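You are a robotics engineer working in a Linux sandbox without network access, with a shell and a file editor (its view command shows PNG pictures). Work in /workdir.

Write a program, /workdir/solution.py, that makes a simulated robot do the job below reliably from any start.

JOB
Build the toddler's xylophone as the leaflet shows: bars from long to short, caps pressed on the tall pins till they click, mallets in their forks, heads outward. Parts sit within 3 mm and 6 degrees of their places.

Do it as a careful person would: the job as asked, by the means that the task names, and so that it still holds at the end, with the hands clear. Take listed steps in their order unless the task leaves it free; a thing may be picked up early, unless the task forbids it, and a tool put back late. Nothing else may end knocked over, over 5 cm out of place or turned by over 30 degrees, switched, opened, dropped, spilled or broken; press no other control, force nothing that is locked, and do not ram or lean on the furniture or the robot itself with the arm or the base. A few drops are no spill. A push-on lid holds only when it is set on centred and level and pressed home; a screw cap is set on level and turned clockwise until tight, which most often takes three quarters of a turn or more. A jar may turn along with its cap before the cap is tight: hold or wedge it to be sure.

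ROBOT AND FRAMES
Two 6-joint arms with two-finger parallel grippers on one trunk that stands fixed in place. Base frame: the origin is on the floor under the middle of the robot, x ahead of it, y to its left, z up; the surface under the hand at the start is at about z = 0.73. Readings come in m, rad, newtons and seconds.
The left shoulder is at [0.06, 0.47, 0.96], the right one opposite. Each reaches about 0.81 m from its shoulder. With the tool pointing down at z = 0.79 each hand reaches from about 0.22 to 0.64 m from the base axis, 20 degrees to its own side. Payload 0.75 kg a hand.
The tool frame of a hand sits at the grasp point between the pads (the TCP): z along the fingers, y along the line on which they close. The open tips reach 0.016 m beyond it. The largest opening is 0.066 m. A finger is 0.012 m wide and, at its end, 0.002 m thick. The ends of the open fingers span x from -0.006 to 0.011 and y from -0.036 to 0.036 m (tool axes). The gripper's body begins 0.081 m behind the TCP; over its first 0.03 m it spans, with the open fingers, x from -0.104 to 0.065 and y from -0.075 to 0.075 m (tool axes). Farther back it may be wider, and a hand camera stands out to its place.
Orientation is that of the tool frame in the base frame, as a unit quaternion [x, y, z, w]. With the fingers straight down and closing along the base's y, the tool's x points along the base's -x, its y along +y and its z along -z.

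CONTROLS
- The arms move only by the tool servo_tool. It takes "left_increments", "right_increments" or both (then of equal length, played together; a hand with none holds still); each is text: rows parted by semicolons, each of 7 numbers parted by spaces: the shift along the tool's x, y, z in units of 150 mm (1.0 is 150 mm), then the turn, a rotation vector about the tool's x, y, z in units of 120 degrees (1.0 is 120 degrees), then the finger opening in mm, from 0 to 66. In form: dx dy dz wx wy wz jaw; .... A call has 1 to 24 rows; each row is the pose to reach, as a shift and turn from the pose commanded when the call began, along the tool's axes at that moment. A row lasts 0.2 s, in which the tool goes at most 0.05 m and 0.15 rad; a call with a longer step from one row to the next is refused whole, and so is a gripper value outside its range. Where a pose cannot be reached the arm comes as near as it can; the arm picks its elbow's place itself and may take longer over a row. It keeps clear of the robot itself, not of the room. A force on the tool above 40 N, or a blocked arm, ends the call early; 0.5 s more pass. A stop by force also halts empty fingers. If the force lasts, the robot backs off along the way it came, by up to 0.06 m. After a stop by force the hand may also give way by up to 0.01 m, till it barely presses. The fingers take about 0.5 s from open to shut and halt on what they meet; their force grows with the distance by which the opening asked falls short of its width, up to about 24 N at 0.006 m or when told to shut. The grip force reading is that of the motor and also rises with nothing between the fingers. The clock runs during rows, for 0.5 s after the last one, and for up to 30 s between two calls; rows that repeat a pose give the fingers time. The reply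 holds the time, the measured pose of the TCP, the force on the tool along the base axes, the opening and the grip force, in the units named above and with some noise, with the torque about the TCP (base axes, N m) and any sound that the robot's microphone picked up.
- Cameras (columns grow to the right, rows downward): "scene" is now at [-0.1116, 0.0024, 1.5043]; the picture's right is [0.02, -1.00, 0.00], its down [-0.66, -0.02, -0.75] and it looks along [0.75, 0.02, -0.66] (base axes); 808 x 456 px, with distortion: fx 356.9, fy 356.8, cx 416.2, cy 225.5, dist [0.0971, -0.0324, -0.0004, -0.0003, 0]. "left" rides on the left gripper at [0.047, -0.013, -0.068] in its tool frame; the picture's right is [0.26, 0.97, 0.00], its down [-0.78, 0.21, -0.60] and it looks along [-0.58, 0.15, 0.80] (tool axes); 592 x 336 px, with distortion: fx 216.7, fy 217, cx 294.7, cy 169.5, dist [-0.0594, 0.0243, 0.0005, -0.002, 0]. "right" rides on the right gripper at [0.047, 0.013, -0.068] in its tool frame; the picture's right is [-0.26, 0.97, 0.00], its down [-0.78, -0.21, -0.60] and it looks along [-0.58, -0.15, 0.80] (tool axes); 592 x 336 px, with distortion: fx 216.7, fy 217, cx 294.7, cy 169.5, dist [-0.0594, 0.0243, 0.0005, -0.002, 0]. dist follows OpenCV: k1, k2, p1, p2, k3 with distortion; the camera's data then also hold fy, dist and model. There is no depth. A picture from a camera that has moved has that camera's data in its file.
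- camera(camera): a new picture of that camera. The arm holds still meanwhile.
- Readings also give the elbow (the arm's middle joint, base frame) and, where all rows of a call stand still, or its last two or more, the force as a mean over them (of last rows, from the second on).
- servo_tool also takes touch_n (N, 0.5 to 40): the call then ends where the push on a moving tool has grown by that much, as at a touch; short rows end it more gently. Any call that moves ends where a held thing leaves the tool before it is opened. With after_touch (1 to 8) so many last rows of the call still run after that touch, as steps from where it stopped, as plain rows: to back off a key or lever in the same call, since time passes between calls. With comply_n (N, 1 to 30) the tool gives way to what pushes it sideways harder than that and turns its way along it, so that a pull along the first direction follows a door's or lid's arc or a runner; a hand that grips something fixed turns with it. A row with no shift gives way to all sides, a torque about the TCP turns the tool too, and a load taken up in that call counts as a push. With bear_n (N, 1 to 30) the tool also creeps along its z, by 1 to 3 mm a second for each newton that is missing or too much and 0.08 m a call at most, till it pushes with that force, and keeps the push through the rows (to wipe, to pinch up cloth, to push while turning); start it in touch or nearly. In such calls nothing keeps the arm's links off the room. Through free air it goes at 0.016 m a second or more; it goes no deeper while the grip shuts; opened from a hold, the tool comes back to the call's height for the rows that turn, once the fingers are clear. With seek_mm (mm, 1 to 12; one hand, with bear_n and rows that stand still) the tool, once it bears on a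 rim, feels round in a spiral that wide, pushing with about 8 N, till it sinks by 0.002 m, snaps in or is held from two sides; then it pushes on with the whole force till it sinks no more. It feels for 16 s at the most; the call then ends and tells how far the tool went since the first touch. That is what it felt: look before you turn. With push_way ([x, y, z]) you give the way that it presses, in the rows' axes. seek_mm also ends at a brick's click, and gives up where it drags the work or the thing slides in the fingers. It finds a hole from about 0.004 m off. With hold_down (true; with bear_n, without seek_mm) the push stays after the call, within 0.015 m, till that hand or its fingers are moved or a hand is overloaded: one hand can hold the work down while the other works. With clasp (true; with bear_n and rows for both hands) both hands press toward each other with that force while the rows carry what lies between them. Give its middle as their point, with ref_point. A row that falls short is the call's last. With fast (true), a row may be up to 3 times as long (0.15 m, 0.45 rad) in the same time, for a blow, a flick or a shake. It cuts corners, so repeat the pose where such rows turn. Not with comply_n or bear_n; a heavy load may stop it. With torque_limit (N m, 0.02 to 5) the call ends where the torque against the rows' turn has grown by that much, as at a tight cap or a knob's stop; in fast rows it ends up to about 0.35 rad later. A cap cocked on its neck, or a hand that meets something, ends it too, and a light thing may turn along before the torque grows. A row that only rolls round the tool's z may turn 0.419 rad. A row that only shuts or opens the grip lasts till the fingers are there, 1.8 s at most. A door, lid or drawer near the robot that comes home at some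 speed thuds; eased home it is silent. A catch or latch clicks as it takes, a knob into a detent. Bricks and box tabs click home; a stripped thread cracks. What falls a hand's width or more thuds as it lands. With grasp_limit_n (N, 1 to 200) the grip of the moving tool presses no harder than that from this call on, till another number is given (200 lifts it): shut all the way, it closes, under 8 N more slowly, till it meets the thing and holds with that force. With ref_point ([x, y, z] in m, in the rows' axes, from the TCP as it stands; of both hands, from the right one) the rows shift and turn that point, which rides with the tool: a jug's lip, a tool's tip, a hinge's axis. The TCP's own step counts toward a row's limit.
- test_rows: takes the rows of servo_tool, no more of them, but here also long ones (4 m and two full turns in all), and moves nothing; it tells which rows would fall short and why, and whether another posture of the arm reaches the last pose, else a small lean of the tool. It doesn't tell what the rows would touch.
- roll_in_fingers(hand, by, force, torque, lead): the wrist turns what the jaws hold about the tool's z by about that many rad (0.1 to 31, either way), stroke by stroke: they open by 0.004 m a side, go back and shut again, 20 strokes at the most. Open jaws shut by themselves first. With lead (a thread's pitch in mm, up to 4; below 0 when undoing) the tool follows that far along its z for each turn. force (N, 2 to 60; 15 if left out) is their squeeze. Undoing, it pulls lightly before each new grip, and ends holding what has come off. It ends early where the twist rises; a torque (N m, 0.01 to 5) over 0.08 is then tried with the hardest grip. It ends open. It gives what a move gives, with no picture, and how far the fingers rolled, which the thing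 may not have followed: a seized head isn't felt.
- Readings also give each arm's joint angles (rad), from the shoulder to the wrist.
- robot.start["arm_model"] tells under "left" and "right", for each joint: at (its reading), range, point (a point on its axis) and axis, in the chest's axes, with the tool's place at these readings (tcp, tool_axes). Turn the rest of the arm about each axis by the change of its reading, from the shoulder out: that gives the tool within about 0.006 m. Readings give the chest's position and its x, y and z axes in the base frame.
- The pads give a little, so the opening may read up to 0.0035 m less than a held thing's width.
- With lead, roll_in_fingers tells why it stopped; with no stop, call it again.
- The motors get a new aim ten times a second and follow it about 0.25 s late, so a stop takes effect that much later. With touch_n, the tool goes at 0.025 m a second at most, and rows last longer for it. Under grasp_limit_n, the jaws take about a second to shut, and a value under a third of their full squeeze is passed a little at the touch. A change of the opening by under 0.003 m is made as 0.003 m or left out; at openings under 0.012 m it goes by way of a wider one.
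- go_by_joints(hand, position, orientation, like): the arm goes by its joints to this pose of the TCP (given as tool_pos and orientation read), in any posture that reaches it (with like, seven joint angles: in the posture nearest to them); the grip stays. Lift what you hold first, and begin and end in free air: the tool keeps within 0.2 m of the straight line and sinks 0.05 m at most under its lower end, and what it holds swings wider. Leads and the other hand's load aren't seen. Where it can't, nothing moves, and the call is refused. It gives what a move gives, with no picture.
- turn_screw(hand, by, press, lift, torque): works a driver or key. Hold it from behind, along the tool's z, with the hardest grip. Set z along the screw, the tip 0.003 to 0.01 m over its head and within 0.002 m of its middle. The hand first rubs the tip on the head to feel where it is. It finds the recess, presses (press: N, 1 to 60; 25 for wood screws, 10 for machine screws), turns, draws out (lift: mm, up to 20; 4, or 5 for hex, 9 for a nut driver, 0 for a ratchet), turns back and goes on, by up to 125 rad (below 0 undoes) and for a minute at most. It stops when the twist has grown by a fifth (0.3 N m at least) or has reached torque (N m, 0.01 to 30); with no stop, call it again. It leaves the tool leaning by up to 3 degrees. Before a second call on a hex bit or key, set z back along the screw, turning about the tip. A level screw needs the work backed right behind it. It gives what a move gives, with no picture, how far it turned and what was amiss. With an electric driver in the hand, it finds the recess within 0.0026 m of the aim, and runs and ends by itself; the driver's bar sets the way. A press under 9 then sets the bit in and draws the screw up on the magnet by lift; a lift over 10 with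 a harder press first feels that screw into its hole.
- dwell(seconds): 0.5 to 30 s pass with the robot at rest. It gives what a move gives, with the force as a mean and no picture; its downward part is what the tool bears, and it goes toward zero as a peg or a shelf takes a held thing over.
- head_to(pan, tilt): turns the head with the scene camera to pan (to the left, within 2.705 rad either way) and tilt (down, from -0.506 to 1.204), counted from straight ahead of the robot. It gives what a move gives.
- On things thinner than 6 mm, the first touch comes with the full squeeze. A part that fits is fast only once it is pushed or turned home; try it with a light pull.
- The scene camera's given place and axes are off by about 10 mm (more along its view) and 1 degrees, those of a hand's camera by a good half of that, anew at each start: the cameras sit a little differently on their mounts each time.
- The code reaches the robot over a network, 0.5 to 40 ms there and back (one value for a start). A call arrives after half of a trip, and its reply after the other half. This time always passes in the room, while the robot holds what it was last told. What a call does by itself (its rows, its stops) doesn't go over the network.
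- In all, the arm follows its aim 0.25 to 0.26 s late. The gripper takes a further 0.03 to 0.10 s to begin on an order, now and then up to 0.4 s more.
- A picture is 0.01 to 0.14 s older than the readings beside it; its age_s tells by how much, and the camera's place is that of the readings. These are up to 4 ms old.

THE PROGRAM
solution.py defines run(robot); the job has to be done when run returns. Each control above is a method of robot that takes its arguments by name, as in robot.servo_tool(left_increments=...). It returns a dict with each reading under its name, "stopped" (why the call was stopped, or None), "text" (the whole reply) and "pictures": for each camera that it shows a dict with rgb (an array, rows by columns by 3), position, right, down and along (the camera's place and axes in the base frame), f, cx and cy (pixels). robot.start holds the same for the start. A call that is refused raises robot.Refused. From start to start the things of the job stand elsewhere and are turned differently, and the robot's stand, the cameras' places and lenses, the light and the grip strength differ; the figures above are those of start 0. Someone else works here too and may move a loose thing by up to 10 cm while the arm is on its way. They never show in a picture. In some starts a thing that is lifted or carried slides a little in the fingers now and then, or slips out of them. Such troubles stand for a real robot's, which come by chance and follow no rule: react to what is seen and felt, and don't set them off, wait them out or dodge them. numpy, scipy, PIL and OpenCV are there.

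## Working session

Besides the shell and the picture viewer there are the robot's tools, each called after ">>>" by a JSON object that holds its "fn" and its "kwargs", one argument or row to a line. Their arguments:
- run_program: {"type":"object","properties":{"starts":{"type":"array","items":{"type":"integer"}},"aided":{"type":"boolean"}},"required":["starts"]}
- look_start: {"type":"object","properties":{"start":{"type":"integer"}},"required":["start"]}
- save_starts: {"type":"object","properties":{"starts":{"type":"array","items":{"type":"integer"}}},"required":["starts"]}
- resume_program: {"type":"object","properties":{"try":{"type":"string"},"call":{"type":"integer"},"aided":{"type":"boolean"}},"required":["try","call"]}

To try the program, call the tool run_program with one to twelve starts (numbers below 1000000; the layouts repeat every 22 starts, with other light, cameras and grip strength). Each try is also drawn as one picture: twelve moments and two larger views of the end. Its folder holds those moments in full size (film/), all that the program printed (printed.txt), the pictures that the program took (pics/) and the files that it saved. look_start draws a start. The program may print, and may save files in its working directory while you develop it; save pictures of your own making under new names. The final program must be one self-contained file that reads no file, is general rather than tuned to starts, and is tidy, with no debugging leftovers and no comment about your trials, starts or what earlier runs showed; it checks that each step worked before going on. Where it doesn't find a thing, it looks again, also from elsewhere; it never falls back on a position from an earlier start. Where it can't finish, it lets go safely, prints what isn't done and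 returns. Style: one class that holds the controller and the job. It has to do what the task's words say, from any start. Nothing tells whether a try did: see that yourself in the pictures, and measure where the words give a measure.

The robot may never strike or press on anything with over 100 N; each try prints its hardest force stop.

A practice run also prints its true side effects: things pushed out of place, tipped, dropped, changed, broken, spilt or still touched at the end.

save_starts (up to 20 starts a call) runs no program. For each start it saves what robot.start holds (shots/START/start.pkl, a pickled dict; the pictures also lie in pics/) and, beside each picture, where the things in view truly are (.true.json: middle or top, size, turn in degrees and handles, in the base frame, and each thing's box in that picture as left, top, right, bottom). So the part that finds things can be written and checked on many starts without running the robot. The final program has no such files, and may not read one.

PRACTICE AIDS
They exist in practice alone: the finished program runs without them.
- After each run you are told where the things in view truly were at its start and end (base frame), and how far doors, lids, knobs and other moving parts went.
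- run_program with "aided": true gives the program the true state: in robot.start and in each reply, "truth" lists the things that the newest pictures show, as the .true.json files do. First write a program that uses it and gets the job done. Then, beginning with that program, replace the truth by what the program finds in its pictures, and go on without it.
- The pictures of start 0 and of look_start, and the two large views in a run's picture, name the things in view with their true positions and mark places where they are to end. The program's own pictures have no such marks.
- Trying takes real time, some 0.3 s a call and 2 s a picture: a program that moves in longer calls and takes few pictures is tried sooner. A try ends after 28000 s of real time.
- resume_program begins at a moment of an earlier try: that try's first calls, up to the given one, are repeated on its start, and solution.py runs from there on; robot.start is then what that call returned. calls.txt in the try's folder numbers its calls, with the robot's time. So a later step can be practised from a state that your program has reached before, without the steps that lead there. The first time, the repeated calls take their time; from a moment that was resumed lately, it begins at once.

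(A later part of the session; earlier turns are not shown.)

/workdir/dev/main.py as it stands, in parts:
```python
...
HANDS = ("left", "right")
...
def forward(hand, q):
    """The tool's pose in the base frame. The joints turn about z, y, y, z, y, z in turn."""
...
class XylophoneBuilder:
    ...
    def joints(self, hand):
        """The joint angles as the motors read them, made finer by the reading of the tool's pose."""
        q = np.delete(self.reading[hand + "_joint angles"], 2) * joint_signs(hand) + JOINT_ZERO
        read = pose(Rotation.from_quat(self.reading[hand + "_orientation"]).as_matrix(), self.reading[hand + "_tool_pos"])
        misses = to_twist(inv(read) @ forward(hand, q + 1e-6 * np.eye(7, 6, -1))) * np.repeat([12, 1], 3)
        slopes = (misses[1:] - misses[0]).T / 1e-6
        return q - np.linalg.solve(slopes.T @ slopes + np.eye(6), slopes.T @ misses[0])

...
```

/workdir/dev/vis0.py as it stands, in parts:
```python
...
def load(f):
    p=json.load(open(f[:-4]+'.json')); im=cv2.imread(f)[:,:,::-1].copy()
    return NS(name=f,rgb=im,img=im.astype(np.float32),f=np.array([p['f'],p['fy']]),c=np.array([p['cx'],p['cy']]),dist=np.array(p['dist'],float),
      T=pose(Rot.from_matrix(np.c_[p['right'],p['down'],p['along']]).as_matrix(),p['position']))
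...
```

```bash
cd /workdir; cat runs/013_start0/o.txt | cut -c1-190 | tail -150; cat runs/013_start0/printed.txt | head -20
```

```text
39 56 found purple bar [ 611.  -468.1    0.    -0.     0.    29. ] 0.96 135
39 56 found pink bar [694.3 343.4   0.9   0.1  -0.1 172.3] 1.00 138
39 56 found cap [ 473.9 -431.1    4.2    0.1    0.    -0. ] 1.00 50
39 56 found cap [ 435.3 -409.2    4.7    0.     0.    -0. ] 1.00 50
39 56 found cap [680.9 271.6   4.   -0.   -0.1   0. ] 1.00 50
39 56 found cap [394.5 224.    5.1  -0.   -0.   -0. ] 1.00 50
39 56 found cap [ 390.8 -406.     5.6   -0.    -0.1   -0. ] 0.94 47
39 56 found cap [392.8 183.    2.2   0.    0.1  -0. ] 0.92 46
39 56 found cap [ 371.7 -298.3   -1.2  -67.5   70.4   67.5] 0.88 44
39 56 found cap [ 372.1   83.    -1.2 -115.    22.8  115. ] 0.86 32
39 56 found mallet [ 673.8 -202.    12.5   -0.2   -0.2  -90.1] 0.95 156
39 56 found mallet [674.7 129.6  12.4   0.1  -0.1  90.1] 0.92 151
39 56 mat [547.9 -34.   -4.5   0.    0.   -0.4] [169.9 462.    4.5] [(array([446., 542.]), array([18. , 18. , 19.5])), (array([446., 542.]), array([10. , 10. , 59.5])), (array([516., 564.]),
39 56 route red bar right rest [ 280.   -60.    -3.5    0.     0.  -120. ] cost 1.95 [ 590.5 -328.    16.5] az 3 tilt 15 xz 0.26 lee 0.22
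41 73   check red bar [ 595.2 -327.6    3.1   -0.1   -0.     2. ] d [2.4 0.2 0.1] 0.99 132
46 82   check red bar [ 595.1 -327.8    2.9   -0.2   -0.     2.1] d [-0.2 -0.2 -0.2] 1.00 138
48 85   gripped w 23.0 short -2.0 [-2.   0.   1.7]
49 86 route red bar right rest [ 280.   -60.    -3.5    0.     0.  -120. ] cost 1.52 [281.9 -56.7   7.9] az -120 tilt 15 xz 0.26 lee 0.33
51 91   held d [0.  0.3 0.3] [1.9 0.5 0.2] 0.97 102
55 98 route red bar left final cost 0.01 [280.8 -56.6   7.7] az -120 tilt 30 xz 0.50 lee 0.29
58 106   check red bar [ 277.3  -61.5   -5.6   -0.1   -0.  -120.2] d [-0.9 -0.5 -2.1] 1.00 160
62 112   check red bar [ 277.5  -61.3   -5.3   -0.6   -0.3 -120.1] d [0.2 0.2 0.3] 0.99 142
64 115   gripped w 23.0 short 0.7 [ 2.5 -0.  -0.1]
65 116 route red bar left final cost 0.00 [546.4 118.3  48.7] az 0 tilt 30 xz 0.50 lee 0.35
68 124   held d [ 0.4 -0.5  0. ] [-0.3 -0.  -0.3] 0.99 118
68 124   frame 68 0.93 335 [516.2 -35.6   0.1] corr [ 0.3 -0.2  0.1] sd [0.  0.1 0.1]
72 131   held d [-0. -0. -0.] [0.3 0.1 0.1] 1.00 119
72 131   frame 72 0.95 268 [516.2 -35.4   0.1] corr [-0.1 -0.2  0.7] sd [0.  0.1 0.1]
72 131   lined [ 0.1 -0.2 26.7  0.1 -0.3 26.1] 0.7
74 134   held d [-0.  0. -0.] [-0.1  0.2 -0.1] 1.00 119
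74 134   frame 74 0.86 210 [516.1 -35.3   0.1] corr [0.  0.1 0.6] sd [0.  0.1 0.1]
74 134   lined [-0.7  0.3 10.9 -0.7  0.1 10.1] 0.8
80 140   frame 80 0.91 284 [516.1 -35.1   0.1] corr [-0.  -0.3  0.5] sd [0.  0.1 0.1]
80 140   verify red bar [-0.2  0.1  1.4 -0.2 -0.2  0.8] 0.99 131
80 140 DONE the red bar
80 140 route orange bar left final cost 0.87 [589.2 200.4  15.5] az -3 tilt 25 xz 0.42 lee 0.32
82 142   check orange bar [593.8 200.2   3.2   0.1  -0.6 177.1] d [ 0.4 -0.  -0.3] 1.00 164
85 146   check orange bar [593.8 200.2   3.4  -0.4  -0.4 177.2] d [-0.1  0.   0.2] 0.99 137
87 149   gripped w 23.0 short -2.2 [-1.6  0.   1.6]
88 150 route orange bar left final cost 0.05 [544.2  74.9  46.1] az 0 tilt 25 xz 0.42 lee 0.21
90 153   held d [-0.1 -0.6  0.2] [-0.7  0.5 -0.4] 0.98 110
90 153   frame 90 0.91 321 [516.1 -35.3   0.1] corr [0.1 0.3 0.2] sd [0.  0.1 0.1]
93 158   held d [0. 0. 0.] [-0.1 -0.  -0.1] 0.98 110
93 158   frame 93 0.90 276 [516.  -35.3   0.1] corr [0.  0.2 0.6] sd [0.  0.1 0.1]
93 158   lined [-0.4  0.1 25.  -0.4 -0.  25.1] 0.1
95 160   held d [-0. -0. -0.] [-0.1  0.2 -0.1] 0.99 111
95 160   frame 95 0.84 236 [516.  -35.2   0.1] corr [ 0.1 -0.   0.7] sd [0.  0.1 0.1]
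95 160   lined [-1.  -0.4 12.  -1.  -0.3 11.8] 0.2
101 166   frame 101 0.86 283 [516.  -35.3   0.1] corr [-0.   0.1  0.1] sd [0.  0.1 0.1]
101 166   verify orange bar [-0.1 -0.2  2.  -0.1 -0.3  1.3] 1.00 114
101 166 DONE the orange bar
101 166 route yellow bar left rest [ 280.     0.    -3.5    0.     0.  -135. ] cost 2.06 [573.3 416.4  18.2] az 158 tilt 10 xz 0.17 lee 0.25
103 170   check yellow bar [571.4 417.1   3.8   0.2  -0.4 159. ] d [-0.7  0.3 -0.3] 1.00 131
106 174   check yellow bar [571.6 416.7   3.9   0.7  -0.5 158.9] d [ 0.2 -0.4  0.1] 0.98 125
108 177   gripped w 23.0 short -2.1 [ 0.9 -0.   3. ]
109 178 route yellow bar left rest [ 280.   260.    -3.5    0.     0.  -135. ] cost 2.31 [279.9 259.9   7.8] az -135 tilt 10 xz 0.17 lee 0.26
111 184   held d [-0.4 -0.6  0.1] [ 0.6 -0.  -0.2] 0.98 107
116 191 route yellow bar left final cost 0.49 [291.1 268.6   6.8] az -135 tilt 35 xz 0.57 lee 0.62
118 193   check yellow bar [ 279.5  257.5   -4.7    0.     0.1 -135.6] d [-0.3  0.3 -1.2] 0.99 147
121 197   check yellow bar [ 279.8  257.4   -4.9   -0.2    0.1 -135.6] d [ 0.3 -0.1 -0.2] 1.00 144
123 200   gripped w 23.0 short -0.9 [ 0.4 -0.   1. ]
124 202 route yellow bar left final cost 0.30 [534.1  30.8  45.9] az 0 tilt 35 xz 0.57 lee 0.16
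127 210   held d [-0.7 -0.7  3.3] [ 0.2 -0.9 -0.7] 0.94 103
127 210   frame 127 0.85 264 [515.8 -35.3   0.1] corr [ 0.2  0.  -0. ] sd [0.  0.1 0.1]
134 224   held d [-0.8  0.1  1.2] [-0.4 -0.6  0.2] 0.95 103
134 224   frame 134 0.84 255 [515.8 -35.5   0.1] corr [ 0.   0.2 -0.1] sd [0.  0.1 0.1]
134 224   lined [ 0.9 -1.6 26.1  0.9 -1.2 26.7] 0.5
140 236   held d [-0.  0. -0.] [-0.1  0.1 -0.1] 0.94 102
140 236   frame 140 0.83 250 [515.8 -35.5   0.1] corr [ 0.   0.  -0.1] sd [0.  0.1 0.1]
140 236   lined [ 0.1 -0.7 25.4  0.1 -0.8 25.5] 0.0
143 241   held d [-0. -0. -0.] [0.1 0.1 0. ] 0.94 102
143 241   frame 143 0.85 256 [515.7 -35.6   0.1] corr [ 0.1  0.1 -0.1] sd [0.  0.1 0.1]
143 241   lined [ 0.3  0.4 27.7  0.3  0.5 27.7] 0.1
145 244   held d [ 0.2 -0.   0. ] [-0.1 -0.2  0.1] 0.96 104
145 244   frame 145 0.72 202 [515.6 -35.6   0.1] corr [ 0.2 -0.1 -0. ] sd [0.  0.1 0.1]
145 244   lined [-0.9  1.   7.4 -0.9  1.3  8. ] 0.5
151 250   frame 151 0.83 265 [515.6 -35.6   0.1] corr [-0.1 -0.1 -0.1] sd [0.  0.1 0.1]
151 250   verify yellow bar [ 0.2 -0.9  0.5  0.2 -0.3  1. ] 1.00 126
151 250 DONE the yellow bar
151 250 route green bar right rest [280.    0.   -3.5   0.   -0.  120. ] cost 2.53 [ 590.2 -383.3   16.4] az -1 tilt 20 xz 0.34 lee 0.23
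154 255   check green bar [ 595.2 -383.2    3.    -0.     0.2  179.2] d [ 1.6  0.1 -0.6] 1.00 137
157 259   check green bar [ 594.9 -383.3    2.9    0.     0.3  179.2] d [-0.4 -0.  -0.1] 1.00 132
159 262   gripped w 23.0 short 0.4 [-0.7  0.   0.1]
160 264 route green bar right rest [280.    0.   -3.5  -0.   -0.  120. ] cost 1.97 [282.   -3.5   9. ] az 120 tilt 20 xz 0.34 lee 0.43
163 271   held d [0.3 0.3 0.4] [1.8 0.  0.6] 0.95 98
167 278 route green bar right final cost 0.92 [288.1 -15.    6.8] az 120 tilt 35 xz 0.57 lee 0.43
169 280   check green bar [280.   -1.4  -6.1  -0.1   0.2 120.4] d [-0.  -0.3 -2.6] 0.98 151
174 289   check green bar [280.2  -1.2  -6.1  -0.1   0.2 120.3] d [0.1 0.2 0. ] 0.92 124
176 292   gripped w 23.0 short -1.0 [-0.4  0.  -0. ]
177 293 route green bar right final cost 0.70 [532.6 -13.5  46.3] az 0 tilt 35 xz 0.57 lee 0.10
180 301   held d [ 0.9  0.3 -0.3] [0.6 1.  0.1] 0.92 94
180 301   frame 180 0.78 147 [515.5 -36.    0.1] corr [-0.1  0.4  0.5] sd [0.1 0.1 0.1]
187 315   held d [-0.1 -0.  -0.1] [-0.   0.2  0. ] 0.96 98
187 315   frame 187 0.68 115 [515.4 -36.3   0.1] corr [-0.1  0.3  0.4] sd [0.1 0.1 0.1]
187 315   lined [ 1.1  0.3 25.4  1.1  0.2 25.1] 0.3
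194 329   held d [-0.  -0.  -0.1] [0.1 0.2 0. ] 0.94 96
194 329   frame 194 0.75 126 [515.4 -36.4   0.1] corr [-0.1  0.2  0.3] sd [0.1 0.1 0.1]
194 329   lined [ 0.2 -0.7 25.5  0.2 -1.  24.9] 0.5
200 341   held d [ 0.  0. -0.] [-0. -0. -0.] 0.95 97
200 341   frame 200 0.75 126 [515.3 -36.6   0.1] corr [0.1 0.2 0.1] sd [0.  0.1 0.1]
200 341   lined [ 0.4 -0.2 24.7  0.4 -0.2 24.6] 0.2
202 344   held d [-0. -0.  0.] [-0.1  0.1 -0. ] 0.91 93
202 344   frame 202 0.68 88 [515.3 -36.6   0.1] corr [-0.   0.   0.3] sd [0.1 0.1 0.2]
202 344   lined [ 0.3 -0.9 11.5  0.3 -0.6 11.4] 0.3
208 350   frame 208 0.72 128 [515.3 -36.6   0.1] corr [ 0.1 -0.1  0.1] sd [0.  0.1 0.1]
208 350   verify green bar [ 1.  -0.1  1.3  1.  -0.   0.9] 0.93 111
208 350 DONE the green bar
208 350 route teal bar right final cost 1.58 [ 580.1 -271.9   15.7] az 2 tilt 20 xz 0.34 lee 0.35
210 353   check teal bar [ 594.2 -271.1    3.1   -0.3    0.1    2.2] d [0.7 0.4 0.2] 1.00 137
214 359   check teal bar [ 594.3 -271.5    3.2   -0.4    0.1    2.1] d [ 0.2 -0.4  0.1] 1.00 122
216 362   gripped w 23.0 short -2.0 [-2.6  0.   1.4]
217 363 route teal bar right final cost 0.32 [533.4 -58.6  46.8] az 0 tilt 20 xz 0.34 lee 0.16
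219 366   held d [ 1.2  0.6 -0.2] [-0.4 -1.5 -0.8] 0.84 71
219 366   frame 219 0.69 124 [515.2 -36.7   0.1] corr [-0.2  0.   0.2] sd [0.1 0.1 0.2]
223 373   held d [-0.4 -0.1  0.3] [-0.2  2.2  0.6] 0.95 83
223 373   frame 223 0.77 114 [515.3 -36.6   0.1] corr [-0.1 -0.2 -0. ] sd [0.1 0.1 0.2]
223 373   lined [ 0.4 -0.3 28.4  0.5  0.5 25.6] 2.4
225 376   held d [-0.  -0.  -0.1] [0.2 0.1 0.1] 0.94 82
225 376   frame 225 0.78 121 [515.3 -36.5   0.1] corr [-0. -0.  0.] sd [0.1 0.1 0.2]
225 376   lined [-0.   0.2 27.3 -0.   0.1 27.2] 0.3
227 379   held d [-0.1 -0.  -0. ] [0.4 0.1 0.2] 0.93 81
227 379   frame 227 0.79 91 [515.4 -36.6   0.1] corr [-0.1  0.   0.2] sd [0.1 0.1 0.1]
227 379   lined [-0.8 -1.2  7.9 -0.8 -1.   8.2] 0.5
233 384   frame 233 0.77 133 [515.3 -36.5   0.1] corr [ 0.1 -0.2 -0.1] sd [0.1 0.1 0.2]
233 384   verify teal bar [ 1.  -0.7  1.3  1.  -0.5  0.7] 0.98 104
233 384 DONE the teal bar
233 384 route blue bar left rest [280.    0.   -3.5   0.    0.  180. ] cost 2.83 [481.9 321.7  16.7] az 143 tilt 0 xz 0.00 lee 0.55
236 392   check blue bar [482.4 320.6   3.2   0.    0.3  21.2] d [-0.4 -1.4  1.5] 1.00 120
240 398   check blue bar [482.6 320.5   3.5   0.1   0.5  21.2] d [ 0.2 -0.1  0.3] 1.00 120
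242 401   gripped w 23.0 short -1.1 [1.  0.  1.3]
243 402 route blue bar left rest [280.    0.   -3.5   0.    0.  180. ] cost 1.62 [278.    0.   10.2] az 0 tilt 0 xz 0.00 lee 0.34
245 407   held d [-0.2 -0.6  0.7] [ 0.4 -0.2  0.1] 0.98 100
249 414 route blue bar right final cost 0.18 [282.9   0.7   9.3] az 180 tilt 20 xz 0.34 lee 0.20
252 422   check blue bar [280.2   2.   -6.4  -0.   -0.2 179.6] d [ 0.6  1.3 -2.9] 1.00 146
256 428   check blue bar [280.1   2.3  -5.4   0.3  -0.3 179.6] d [-0.1  0.3  0.9] 0.90 114
258 431   gripped w 23.0 short 0.4 [-0.2 -0.  -0.2]
259 432 route blue bar right final cost 0.05 [ 545.1 -102.4   49.1] az 0 tilt 20 xz 0.34 lee 0.27
262 440   held d [-0.4  0.3  1. ] [-0.1  0.7  0.2] 0.95 93
262 440   frame 262 0.79 121 [515.4 -36.5   0.1] corr [-0.2 -0.1  0.1] sd [0.1 0.1 0.2]
264 442   held d [ 0.1  0.  -0.1] [0.4 0.3 0.2] 0.97 95
264 442   frame 264 0.80 118 [515.4 -36.6   0.1] corr [0.  0.  0.2] sd [0.1 0.1 0.2]
264 442   lined [ 0.1 -0.1 26.2  0.1 -0.  25.9] 0.4
266 445   held d [-0. -0. -0.] [-0.  0.  0.] 0.97 95
266 445   frame 266 0.70 100 [515.3 -36.7   0. ] corr [-0.   0.   0.3] sd [0.1 0.2 0.2]
266 445   lined [ 0.4 -0.1 11.2  0.5  0.2 10.6] 0.5
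272 450   frame 272 0.79 130 [515.3 -36.7   0. ] corr [ 0.  -0.2  0.2] sd [0.1 0.1 0.2]
272 450   verify blue bar [ 1.  -0.9  1.5  1.  -0.6  1.1] 0.95 105
272 450 DONE the blue bar
273 453 FAILED the purple bar
273 453 real 517 s, in calls 476 s
the purple bar: no hand can take the purple bar there
the purple bar: no hand can take the purple bar there
the purple bar: no hand can take the purple bar there
the purple bar: no hand can take the purple bar there
the purple bar: no hand can take the purple bar there
the purple bar: no hand can take the purple bar there
the purple bar: no hand can take the purple bar there
the purple bar: no hand can take the purple bar there
the purple bar: no hand can take the purple bar there
the purple bar: no hand can take the purple bar there
the purple bar: no hand can take the purple bar there
the purple bar: no hand can take the purple bar there
```

View /workdir/runs/013_start0/film.png

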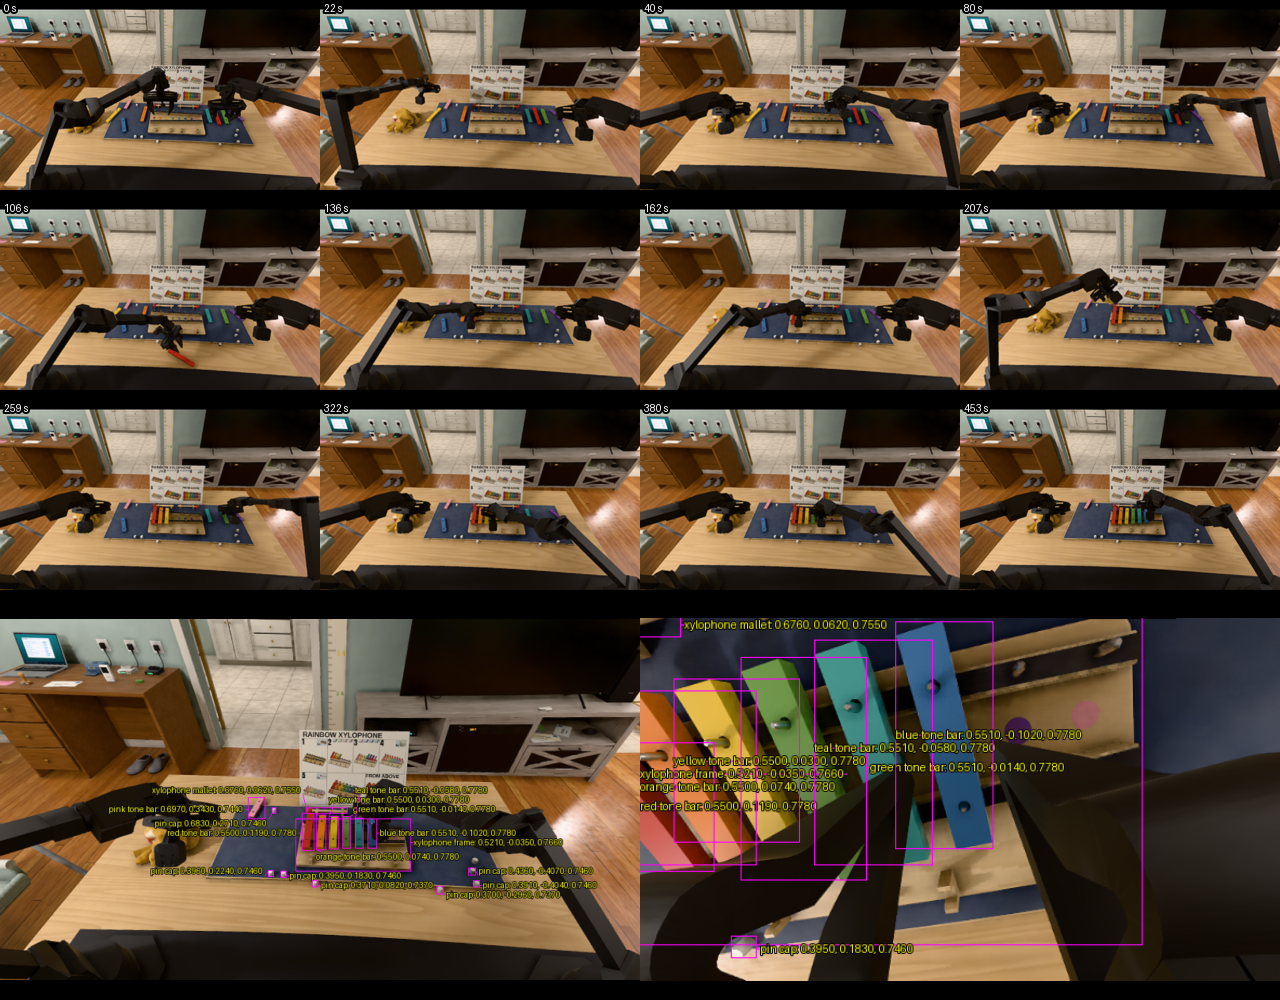

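```bash
cd /workdir; cat dev/off.py | head -40; cat dev/t16.py; cat > dev/t20.py <<'E'
import sys,pickle; sys.path.insert(0,'dev')
from main import *
np.set_printoptions(linewidth=200,suppress=True,precision=3)
log=pickle.load(open('runs/013_start0/log.pkl','rb'))
print(log[100][2].keys()); print(log[100][2]['text'][:900])
def jac(h,q):
    T=forward(h,q); J=[]
    for k in range(6):
        d=np.zeros(6); d[k]=1e-6; U=forward(h,q+d)
        J.append(np.r_[U[:3,3]-T[:3,3],Rotation.from_matrix(U[:3,:3]@T[:3,:3].T).as_rotvec()]/1e-6)
    return np.array(J).T
class S(XylophoneBuilder):
    def __init__(s): pass
s=S()
for h in HANDS:
    D=[];Tq=[];Q=[]
    for c,k,r,cmd,t in log:
        if c!='servo_tool' or h+'_increments' not in k: continue
        s.reading=r; q=s.joints(h)
        D.append(cmd[h]-q); Tq.append(jac(h,q).T@np.r_[r[h+'_contact_force'],r[h+'_torque']]); Q.append(q)
    D=np.array(D);Tq=np.array(Tq);Q=np.array(Q)
    for j in range(6):
        A=np.c_[D[:,j],np.ones(len(D)),np.sin(Q[:,1]),np.sin(Q[:,1]+Q[:,2])]
        x,res,_,_=np.linalg.lstsq(A,Tq[:,j],rcond=None)
        print(h,j,x,'res',np.std(A@x-Tq[:,j]),'sd',Tq[:,j].std())
E
python3 dev/t20.py
```

```text
exec(open('/workdir/dev/main.py').read())
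exec(open('/workdir/dev/dev.py').read())
import sys,glob,json
sys.path.insert(0,'/workdir/dev'); from sheet import sheet
def replay(run,cls=XylophoneBuilder):
    L=pickle.load(open(run+'/log.pkl','rb')); s=cls(SimpleNamespace(start=L[0][2])); V=[]
    for i,l in enumerate(L):
        if 'left_tool_pos' in l[2]: s.reading=l[2]
        if l[0]=='camera' and l[1]['camera']!='scene':
            s.robot.camera=lambda camera:l[2]; v=s.look(l[1]['camera']); v.n=i+1; V.append(v)
    return s,V
exec(open('/workdir/dev/off.py').read())
VERB=0
def setup(S):
    st=pickle.load(open('shots/%d/start.pkl'%S,'rb')); s=XylophoneBuilder(SimpleNamespace(start=st))
    th=json.load(open('shots/%d/pics/000_scene.true.json'%S))['things']; caps=s.parts[8:16]; ms=s.parts[16:]
    for t in th:
        c=np.array(t['centre'])-[0,0,MAT_HEIGHT]; n=t['name']
        if 'frame' in n: s.state[30:]=[.517,c[1],0]; s.mat=box(shift(.55,c[1],TABLE/2),[.170,.46,-TABLE/2]); s.furniture=[TRUNK_PLATE,leaflet_box(s.mat),box(shift(.5,c[1]+.62,0.01),[.09,.09,.02]),box(shift(.5,c[1]+.62,0.01),[.07,.07,.06])]
    for t in th:
        c=np.array(t['centre'])-[0,0,MAT_HEIGHT]; n=t['name']
        if 'bar' in n: s.parts[BAR_NAMES.index(n.split()[0])].T=flat(c[0],c[1],s.floor(c)+BAR_THICKNESS/2,(t['yaw']+90)*DEG)
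        if 'bar' in n:
            p=s.parts[BAR_NAMES.index(n.split()[0])]; W=s.ways_to_lie(p,p.T,p.T[:3,3]+[0,0,10]); p.T=min(W,key=lambda T:abs(np.degrees(np.arccos(min(1,T[2,2])))-t['tilt'])/3+abs(T[2,3]-c[2])*1000)
            if VERB and t['tilt']: print('tilt',t['tilt'],np.degrees(np.arccos(p.T[2,2])),c[2]*1000,p.T[2,3]*1000)
        if 'cap' in n: caps.pop().T=shift(c[0],c[1],c[2])@pose(about(EY,0 if t['tilt']<45 else np.pi/2 if t['tilt']<135 else np.pi),[0,0,0])
    for m,g in zip(ms,(1,-1)):
        m.T=s.frame()@flat(.1585,g*HEAD_Y,FORK_SEAT,g*np.pi/2)
        for y in FORK_Y: s.furniture+=moved(s.frame(),fork_boxes(.1585,g*y,0))
    return s
if __name__=='__main__':
  for S in map(int,sys.argv[1:]):
    s=setup(S); print('START',S); nc=sum(p.T is not None for p in s.parts[8:16]); tt=time.time()
    for place in s.places:
        loose=[p for p in s.parts if p.T is not None and p.kind==place.kind and p.index in(None,place.index)]
        if place.kind=='cap' and place.index in (1,3,6)[:8-nc] or not loose: continue
        part=max(loose,key=lambda p:p.T[1,3]); txt=''; t=time.time()
        for leg in range(4):
            holds={h:s.takes(h,part) for h in HANDS}
            try: r=s.route(part,place,{h:(part.grips,holds[h][0]) for h in HANDS})
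            except Setback as e: txt+=str(e); break
            a=holds[r.hand][1][r.grip]; b=r.T@part.grips[r.grip]
            f=lambda T:'(%.0f,%.0f az%.0f t%.0f l%.2f)'%(T[0,3]*1e3,T[1,3]*1e3,np.degrees(np.arctan2(T[1,2],T[0,2])),np.degrees(np.arccos(-T[2,2]))*np.sign(T[2,0]),leeway(s.joints_for(r.hand,T)))
            txt+=' %s %.1f %s%s>%s'%(r.hand[0],r.cost,f(a),'sk%.0f u%.0f'%(np.degrees(np.arcsin((inv(part.T)@a)[0,1])),1000*apply(part.grips[r.grip],PAD)[0]) if part.kind=='bar' else '',f(b))
            if r.final: part.T=None; part.seat=inv(s.frame())@r.T; break
            part.T=r.T
        print('  ',part.name[:6],'%.1fs'%(time.time()-t),txt)
dict_keys(['stopped', 'text', 'taken'])
taken
left 0 [-0.154 -0.36   0.339  0.262] res 0.3234860468428994 sd 0.3373279363189116
left 1 [-0.237  0.15  -0.759  0.16 ] res 0.7939932933516113 sd 0.8055601036173032
left 2 [ 1.022  0.34   0.031 -0.415] res 0.6038630740225136 sd 0.6718643312419064
left 3 [ 0.029 -0.01   0.027  0.046] res 0.11300535729278272 sd 0.11372205028205966
left 4 [-0.68  -0.125  0.613 -0.25 ] res 0.3820959177030472 sd 0.42089545558263486
left 5 [ 0.01  -0.033  0.024  0.016] res 0.026424163184654837 sd 0.029608440200205945
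right 0 [-0.144  0.116  0.05  -0.115] res 0.31385077649173365 sd 0.3151878601461674
right 1 [-0.318  1.106 -0.793 -0.771] res 0.7416055979112491 sd 0.762467838116206
right 2 [ 1.129  0.896 -0.172 -0.741] res 0.5294695380170944 sd 0.6191423592542414
right 3 [ 0.023 -0.123  0.05   0.1  ] res 0.09090554914825386 sd 0.09220096473417236
right 4 [-0.55  -0.389  0.466  0.22 ] res 0.3673153574216983 sd 0.39950378135053843
right 5 [ 0.003  0.048 -0.033 -0.022] res 0.02495341662758745 sd 0.02659528180777016
```

```bash
cd /workdir; sed -i 's/for c,k,r,cmd,t in log:/for (c,k,r,_,t),(_,_,_,cmd,_) in zip(log,log[1:]):/; s/^print(log\[100\].*/print(log[99][2].keys()); print(log[99][2]["text"][:1500])/' dev/t20.py; python3 dev/t20.py
```

```text
dict_keys(['stopped', 'text', 'clock', 'left_tool_pos', 'left_orientation', 'left_contact_force', 'left_torque', 'left_grip_width', 'left_gripper_force', 'left_joint angles', 'left_elbow', 'right_tool_pos', 'right_orientation', 'right_contact_force', 'right_torque', 'right_grip_width', 'right_gripper_force', 'right_joint angles', 'right_elbow', "left joints allow a turn about the tool's z of", 'chest position', 'chest axes', 'head pan, tilt'])
clock: 166.1
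left_tool_pos: [0.5404, 0.066, 0.8166]
left_orientation: [0.972, -0.032, 0.233, -0.026]
left_contact_force: [1.0, -2.2, -0.9]
left_torque: [-0.03, -0.02, 0.02]
left_grip_width: 0.0329
left_gripper_force: 0.1
left_joint angles: [0.812, 0.96, 0.0, 0.913, -0.433, 1.002, -2.21]
left_elbow: [0.2531, 0.2669, 1.0829]
right_tool_pos: [0.3585, -0.3507, 0.9985]
right_orientation: [0.964, -0.075, 0.256, 0.001]
right_contact_force: [0.6, 0.9, 0.6]
right_torque: [0.06, 0.01, -0.03]
right_grip_width: 0.0329
right_gripper_force: 0.2
right_joint angles: [0.567, -0.358, 0.0, 2.232, -0.4, 0.881, -2.224]
right_elbow: [0.0192, -0.496, 1.2621]
left joints allow a turn about the tool's z of: [0.698, -5.236]
chest position: [0.0001, -0.0, 0.96]
chest axes: [[1.0, 0.0, 0.0], [0.0, 1.0, 0.0], [0.0, 0.0, 1.0]]
head pan, tilt: [0.024, 0.723]
left 0 [-1.289 -0.366  0.306  0.297] res 0.324529047398832 sd 0.3373279363189116
left 1 [-44.72    0.153  -0.336  -0.965] res 0.6591841174698452 sd 0.8055601036173032
left 2 [-33.789  -0.358   0.574  -0.298] res 0.5900286613619504 sd 0.6718643312419064
left 3 [-0.803 -0.015  0.035  0.046] res 0.11319087044540727 sd 0.11372205028205966
left 4 [-27.386   0.005   0.646  -0.575] res 0.3774790948338347 sd 0.42089545558263486
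left 5 [-1.781 -0.019  0.022  0.001] res 0.025887923579359685 sd 0.029608440200205945
right 0 [-1.391  0.106  0.059 -0.118] res 0.3161398184727876 sd 0.31668120140260736
right 1 [-30.507   0.407  -0.566  -0.655] res 0.6682009750411196 sd 0.7635224817940551
right 2 [-29.806   0.119   0.599  -0.836] res 0.5426100564831716 sd 0.6220836211056323
right 3 [ 0.414 -0.132  0.045  0.115] res 0.09148304017474014 sd 0.09263888635083734
right 4 [-10.842  -0.507   0.545   0.249] res 0.37184540204130906 sd 0.40027808301930023
right 5 [-0.017  0.049 -0.037 -0.02 ] res 0.025190200706478573 sd 0.026696558931281027
```

```bash
cd /workdir; ls runs/013_start0/pics | tail -8; cat dev/sheet.py; python3 - <<'E'
import cv2,glob
f=sorted(glob.glob('runs/013_start0/pics/*right.png'))[-1]
im=cv2.imread(f); cv2.imwrite('v/a.png',cv2.resize(im[0:200,40:460],None,fx=3.5,fy=3.5,interpolation=cv2.INTER_CUBIC))
E
```

```text
301_right.json
301_right.png
303_right.json
303_right.png
305_right.json
305_right.png
312_right.json
312_right.png
import sys,cv2,numpy as np
def sheet(files,cols,scale,out='/workdir/v/a.png',crop=None):
    ims=[]
    for f in files:
        im=cv2.imread(f) if isinstance(f,str) else f
        if crop: im=im[crop[1]:crop[3],crop[0]:crop[2]]
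        im=cv2.resize(im,None,fx=scale,fy=scale,interpolation=cv2.INTER_CUBIC if scale>=1 else cv2.INTER_AREA)
        if isinstance(f,str): cv2.putText(im,f.split('/')[-1][:-4],(4,14),0,0.45,(0,255,255),1)
        ims.append(im)
    h=max(i.shape[0] for i in ims);w=max(i.shape[1] for i in ims)
    S=np.zeros((h*((len(ims)+cols-1)//cols),w*cols,3),np.uint8)
    for k,im in enumerate(ims): S[k//cols*h:k//cols*h+im.shape[0],k%cols*w:k%cols*w+im.shape[1]]=im
    cv2.imwrite(out,S)
if __name__=='__main__': sheet(sys.argv[3:],int(sys.argv[1]),float(sys.argv[2]))
```

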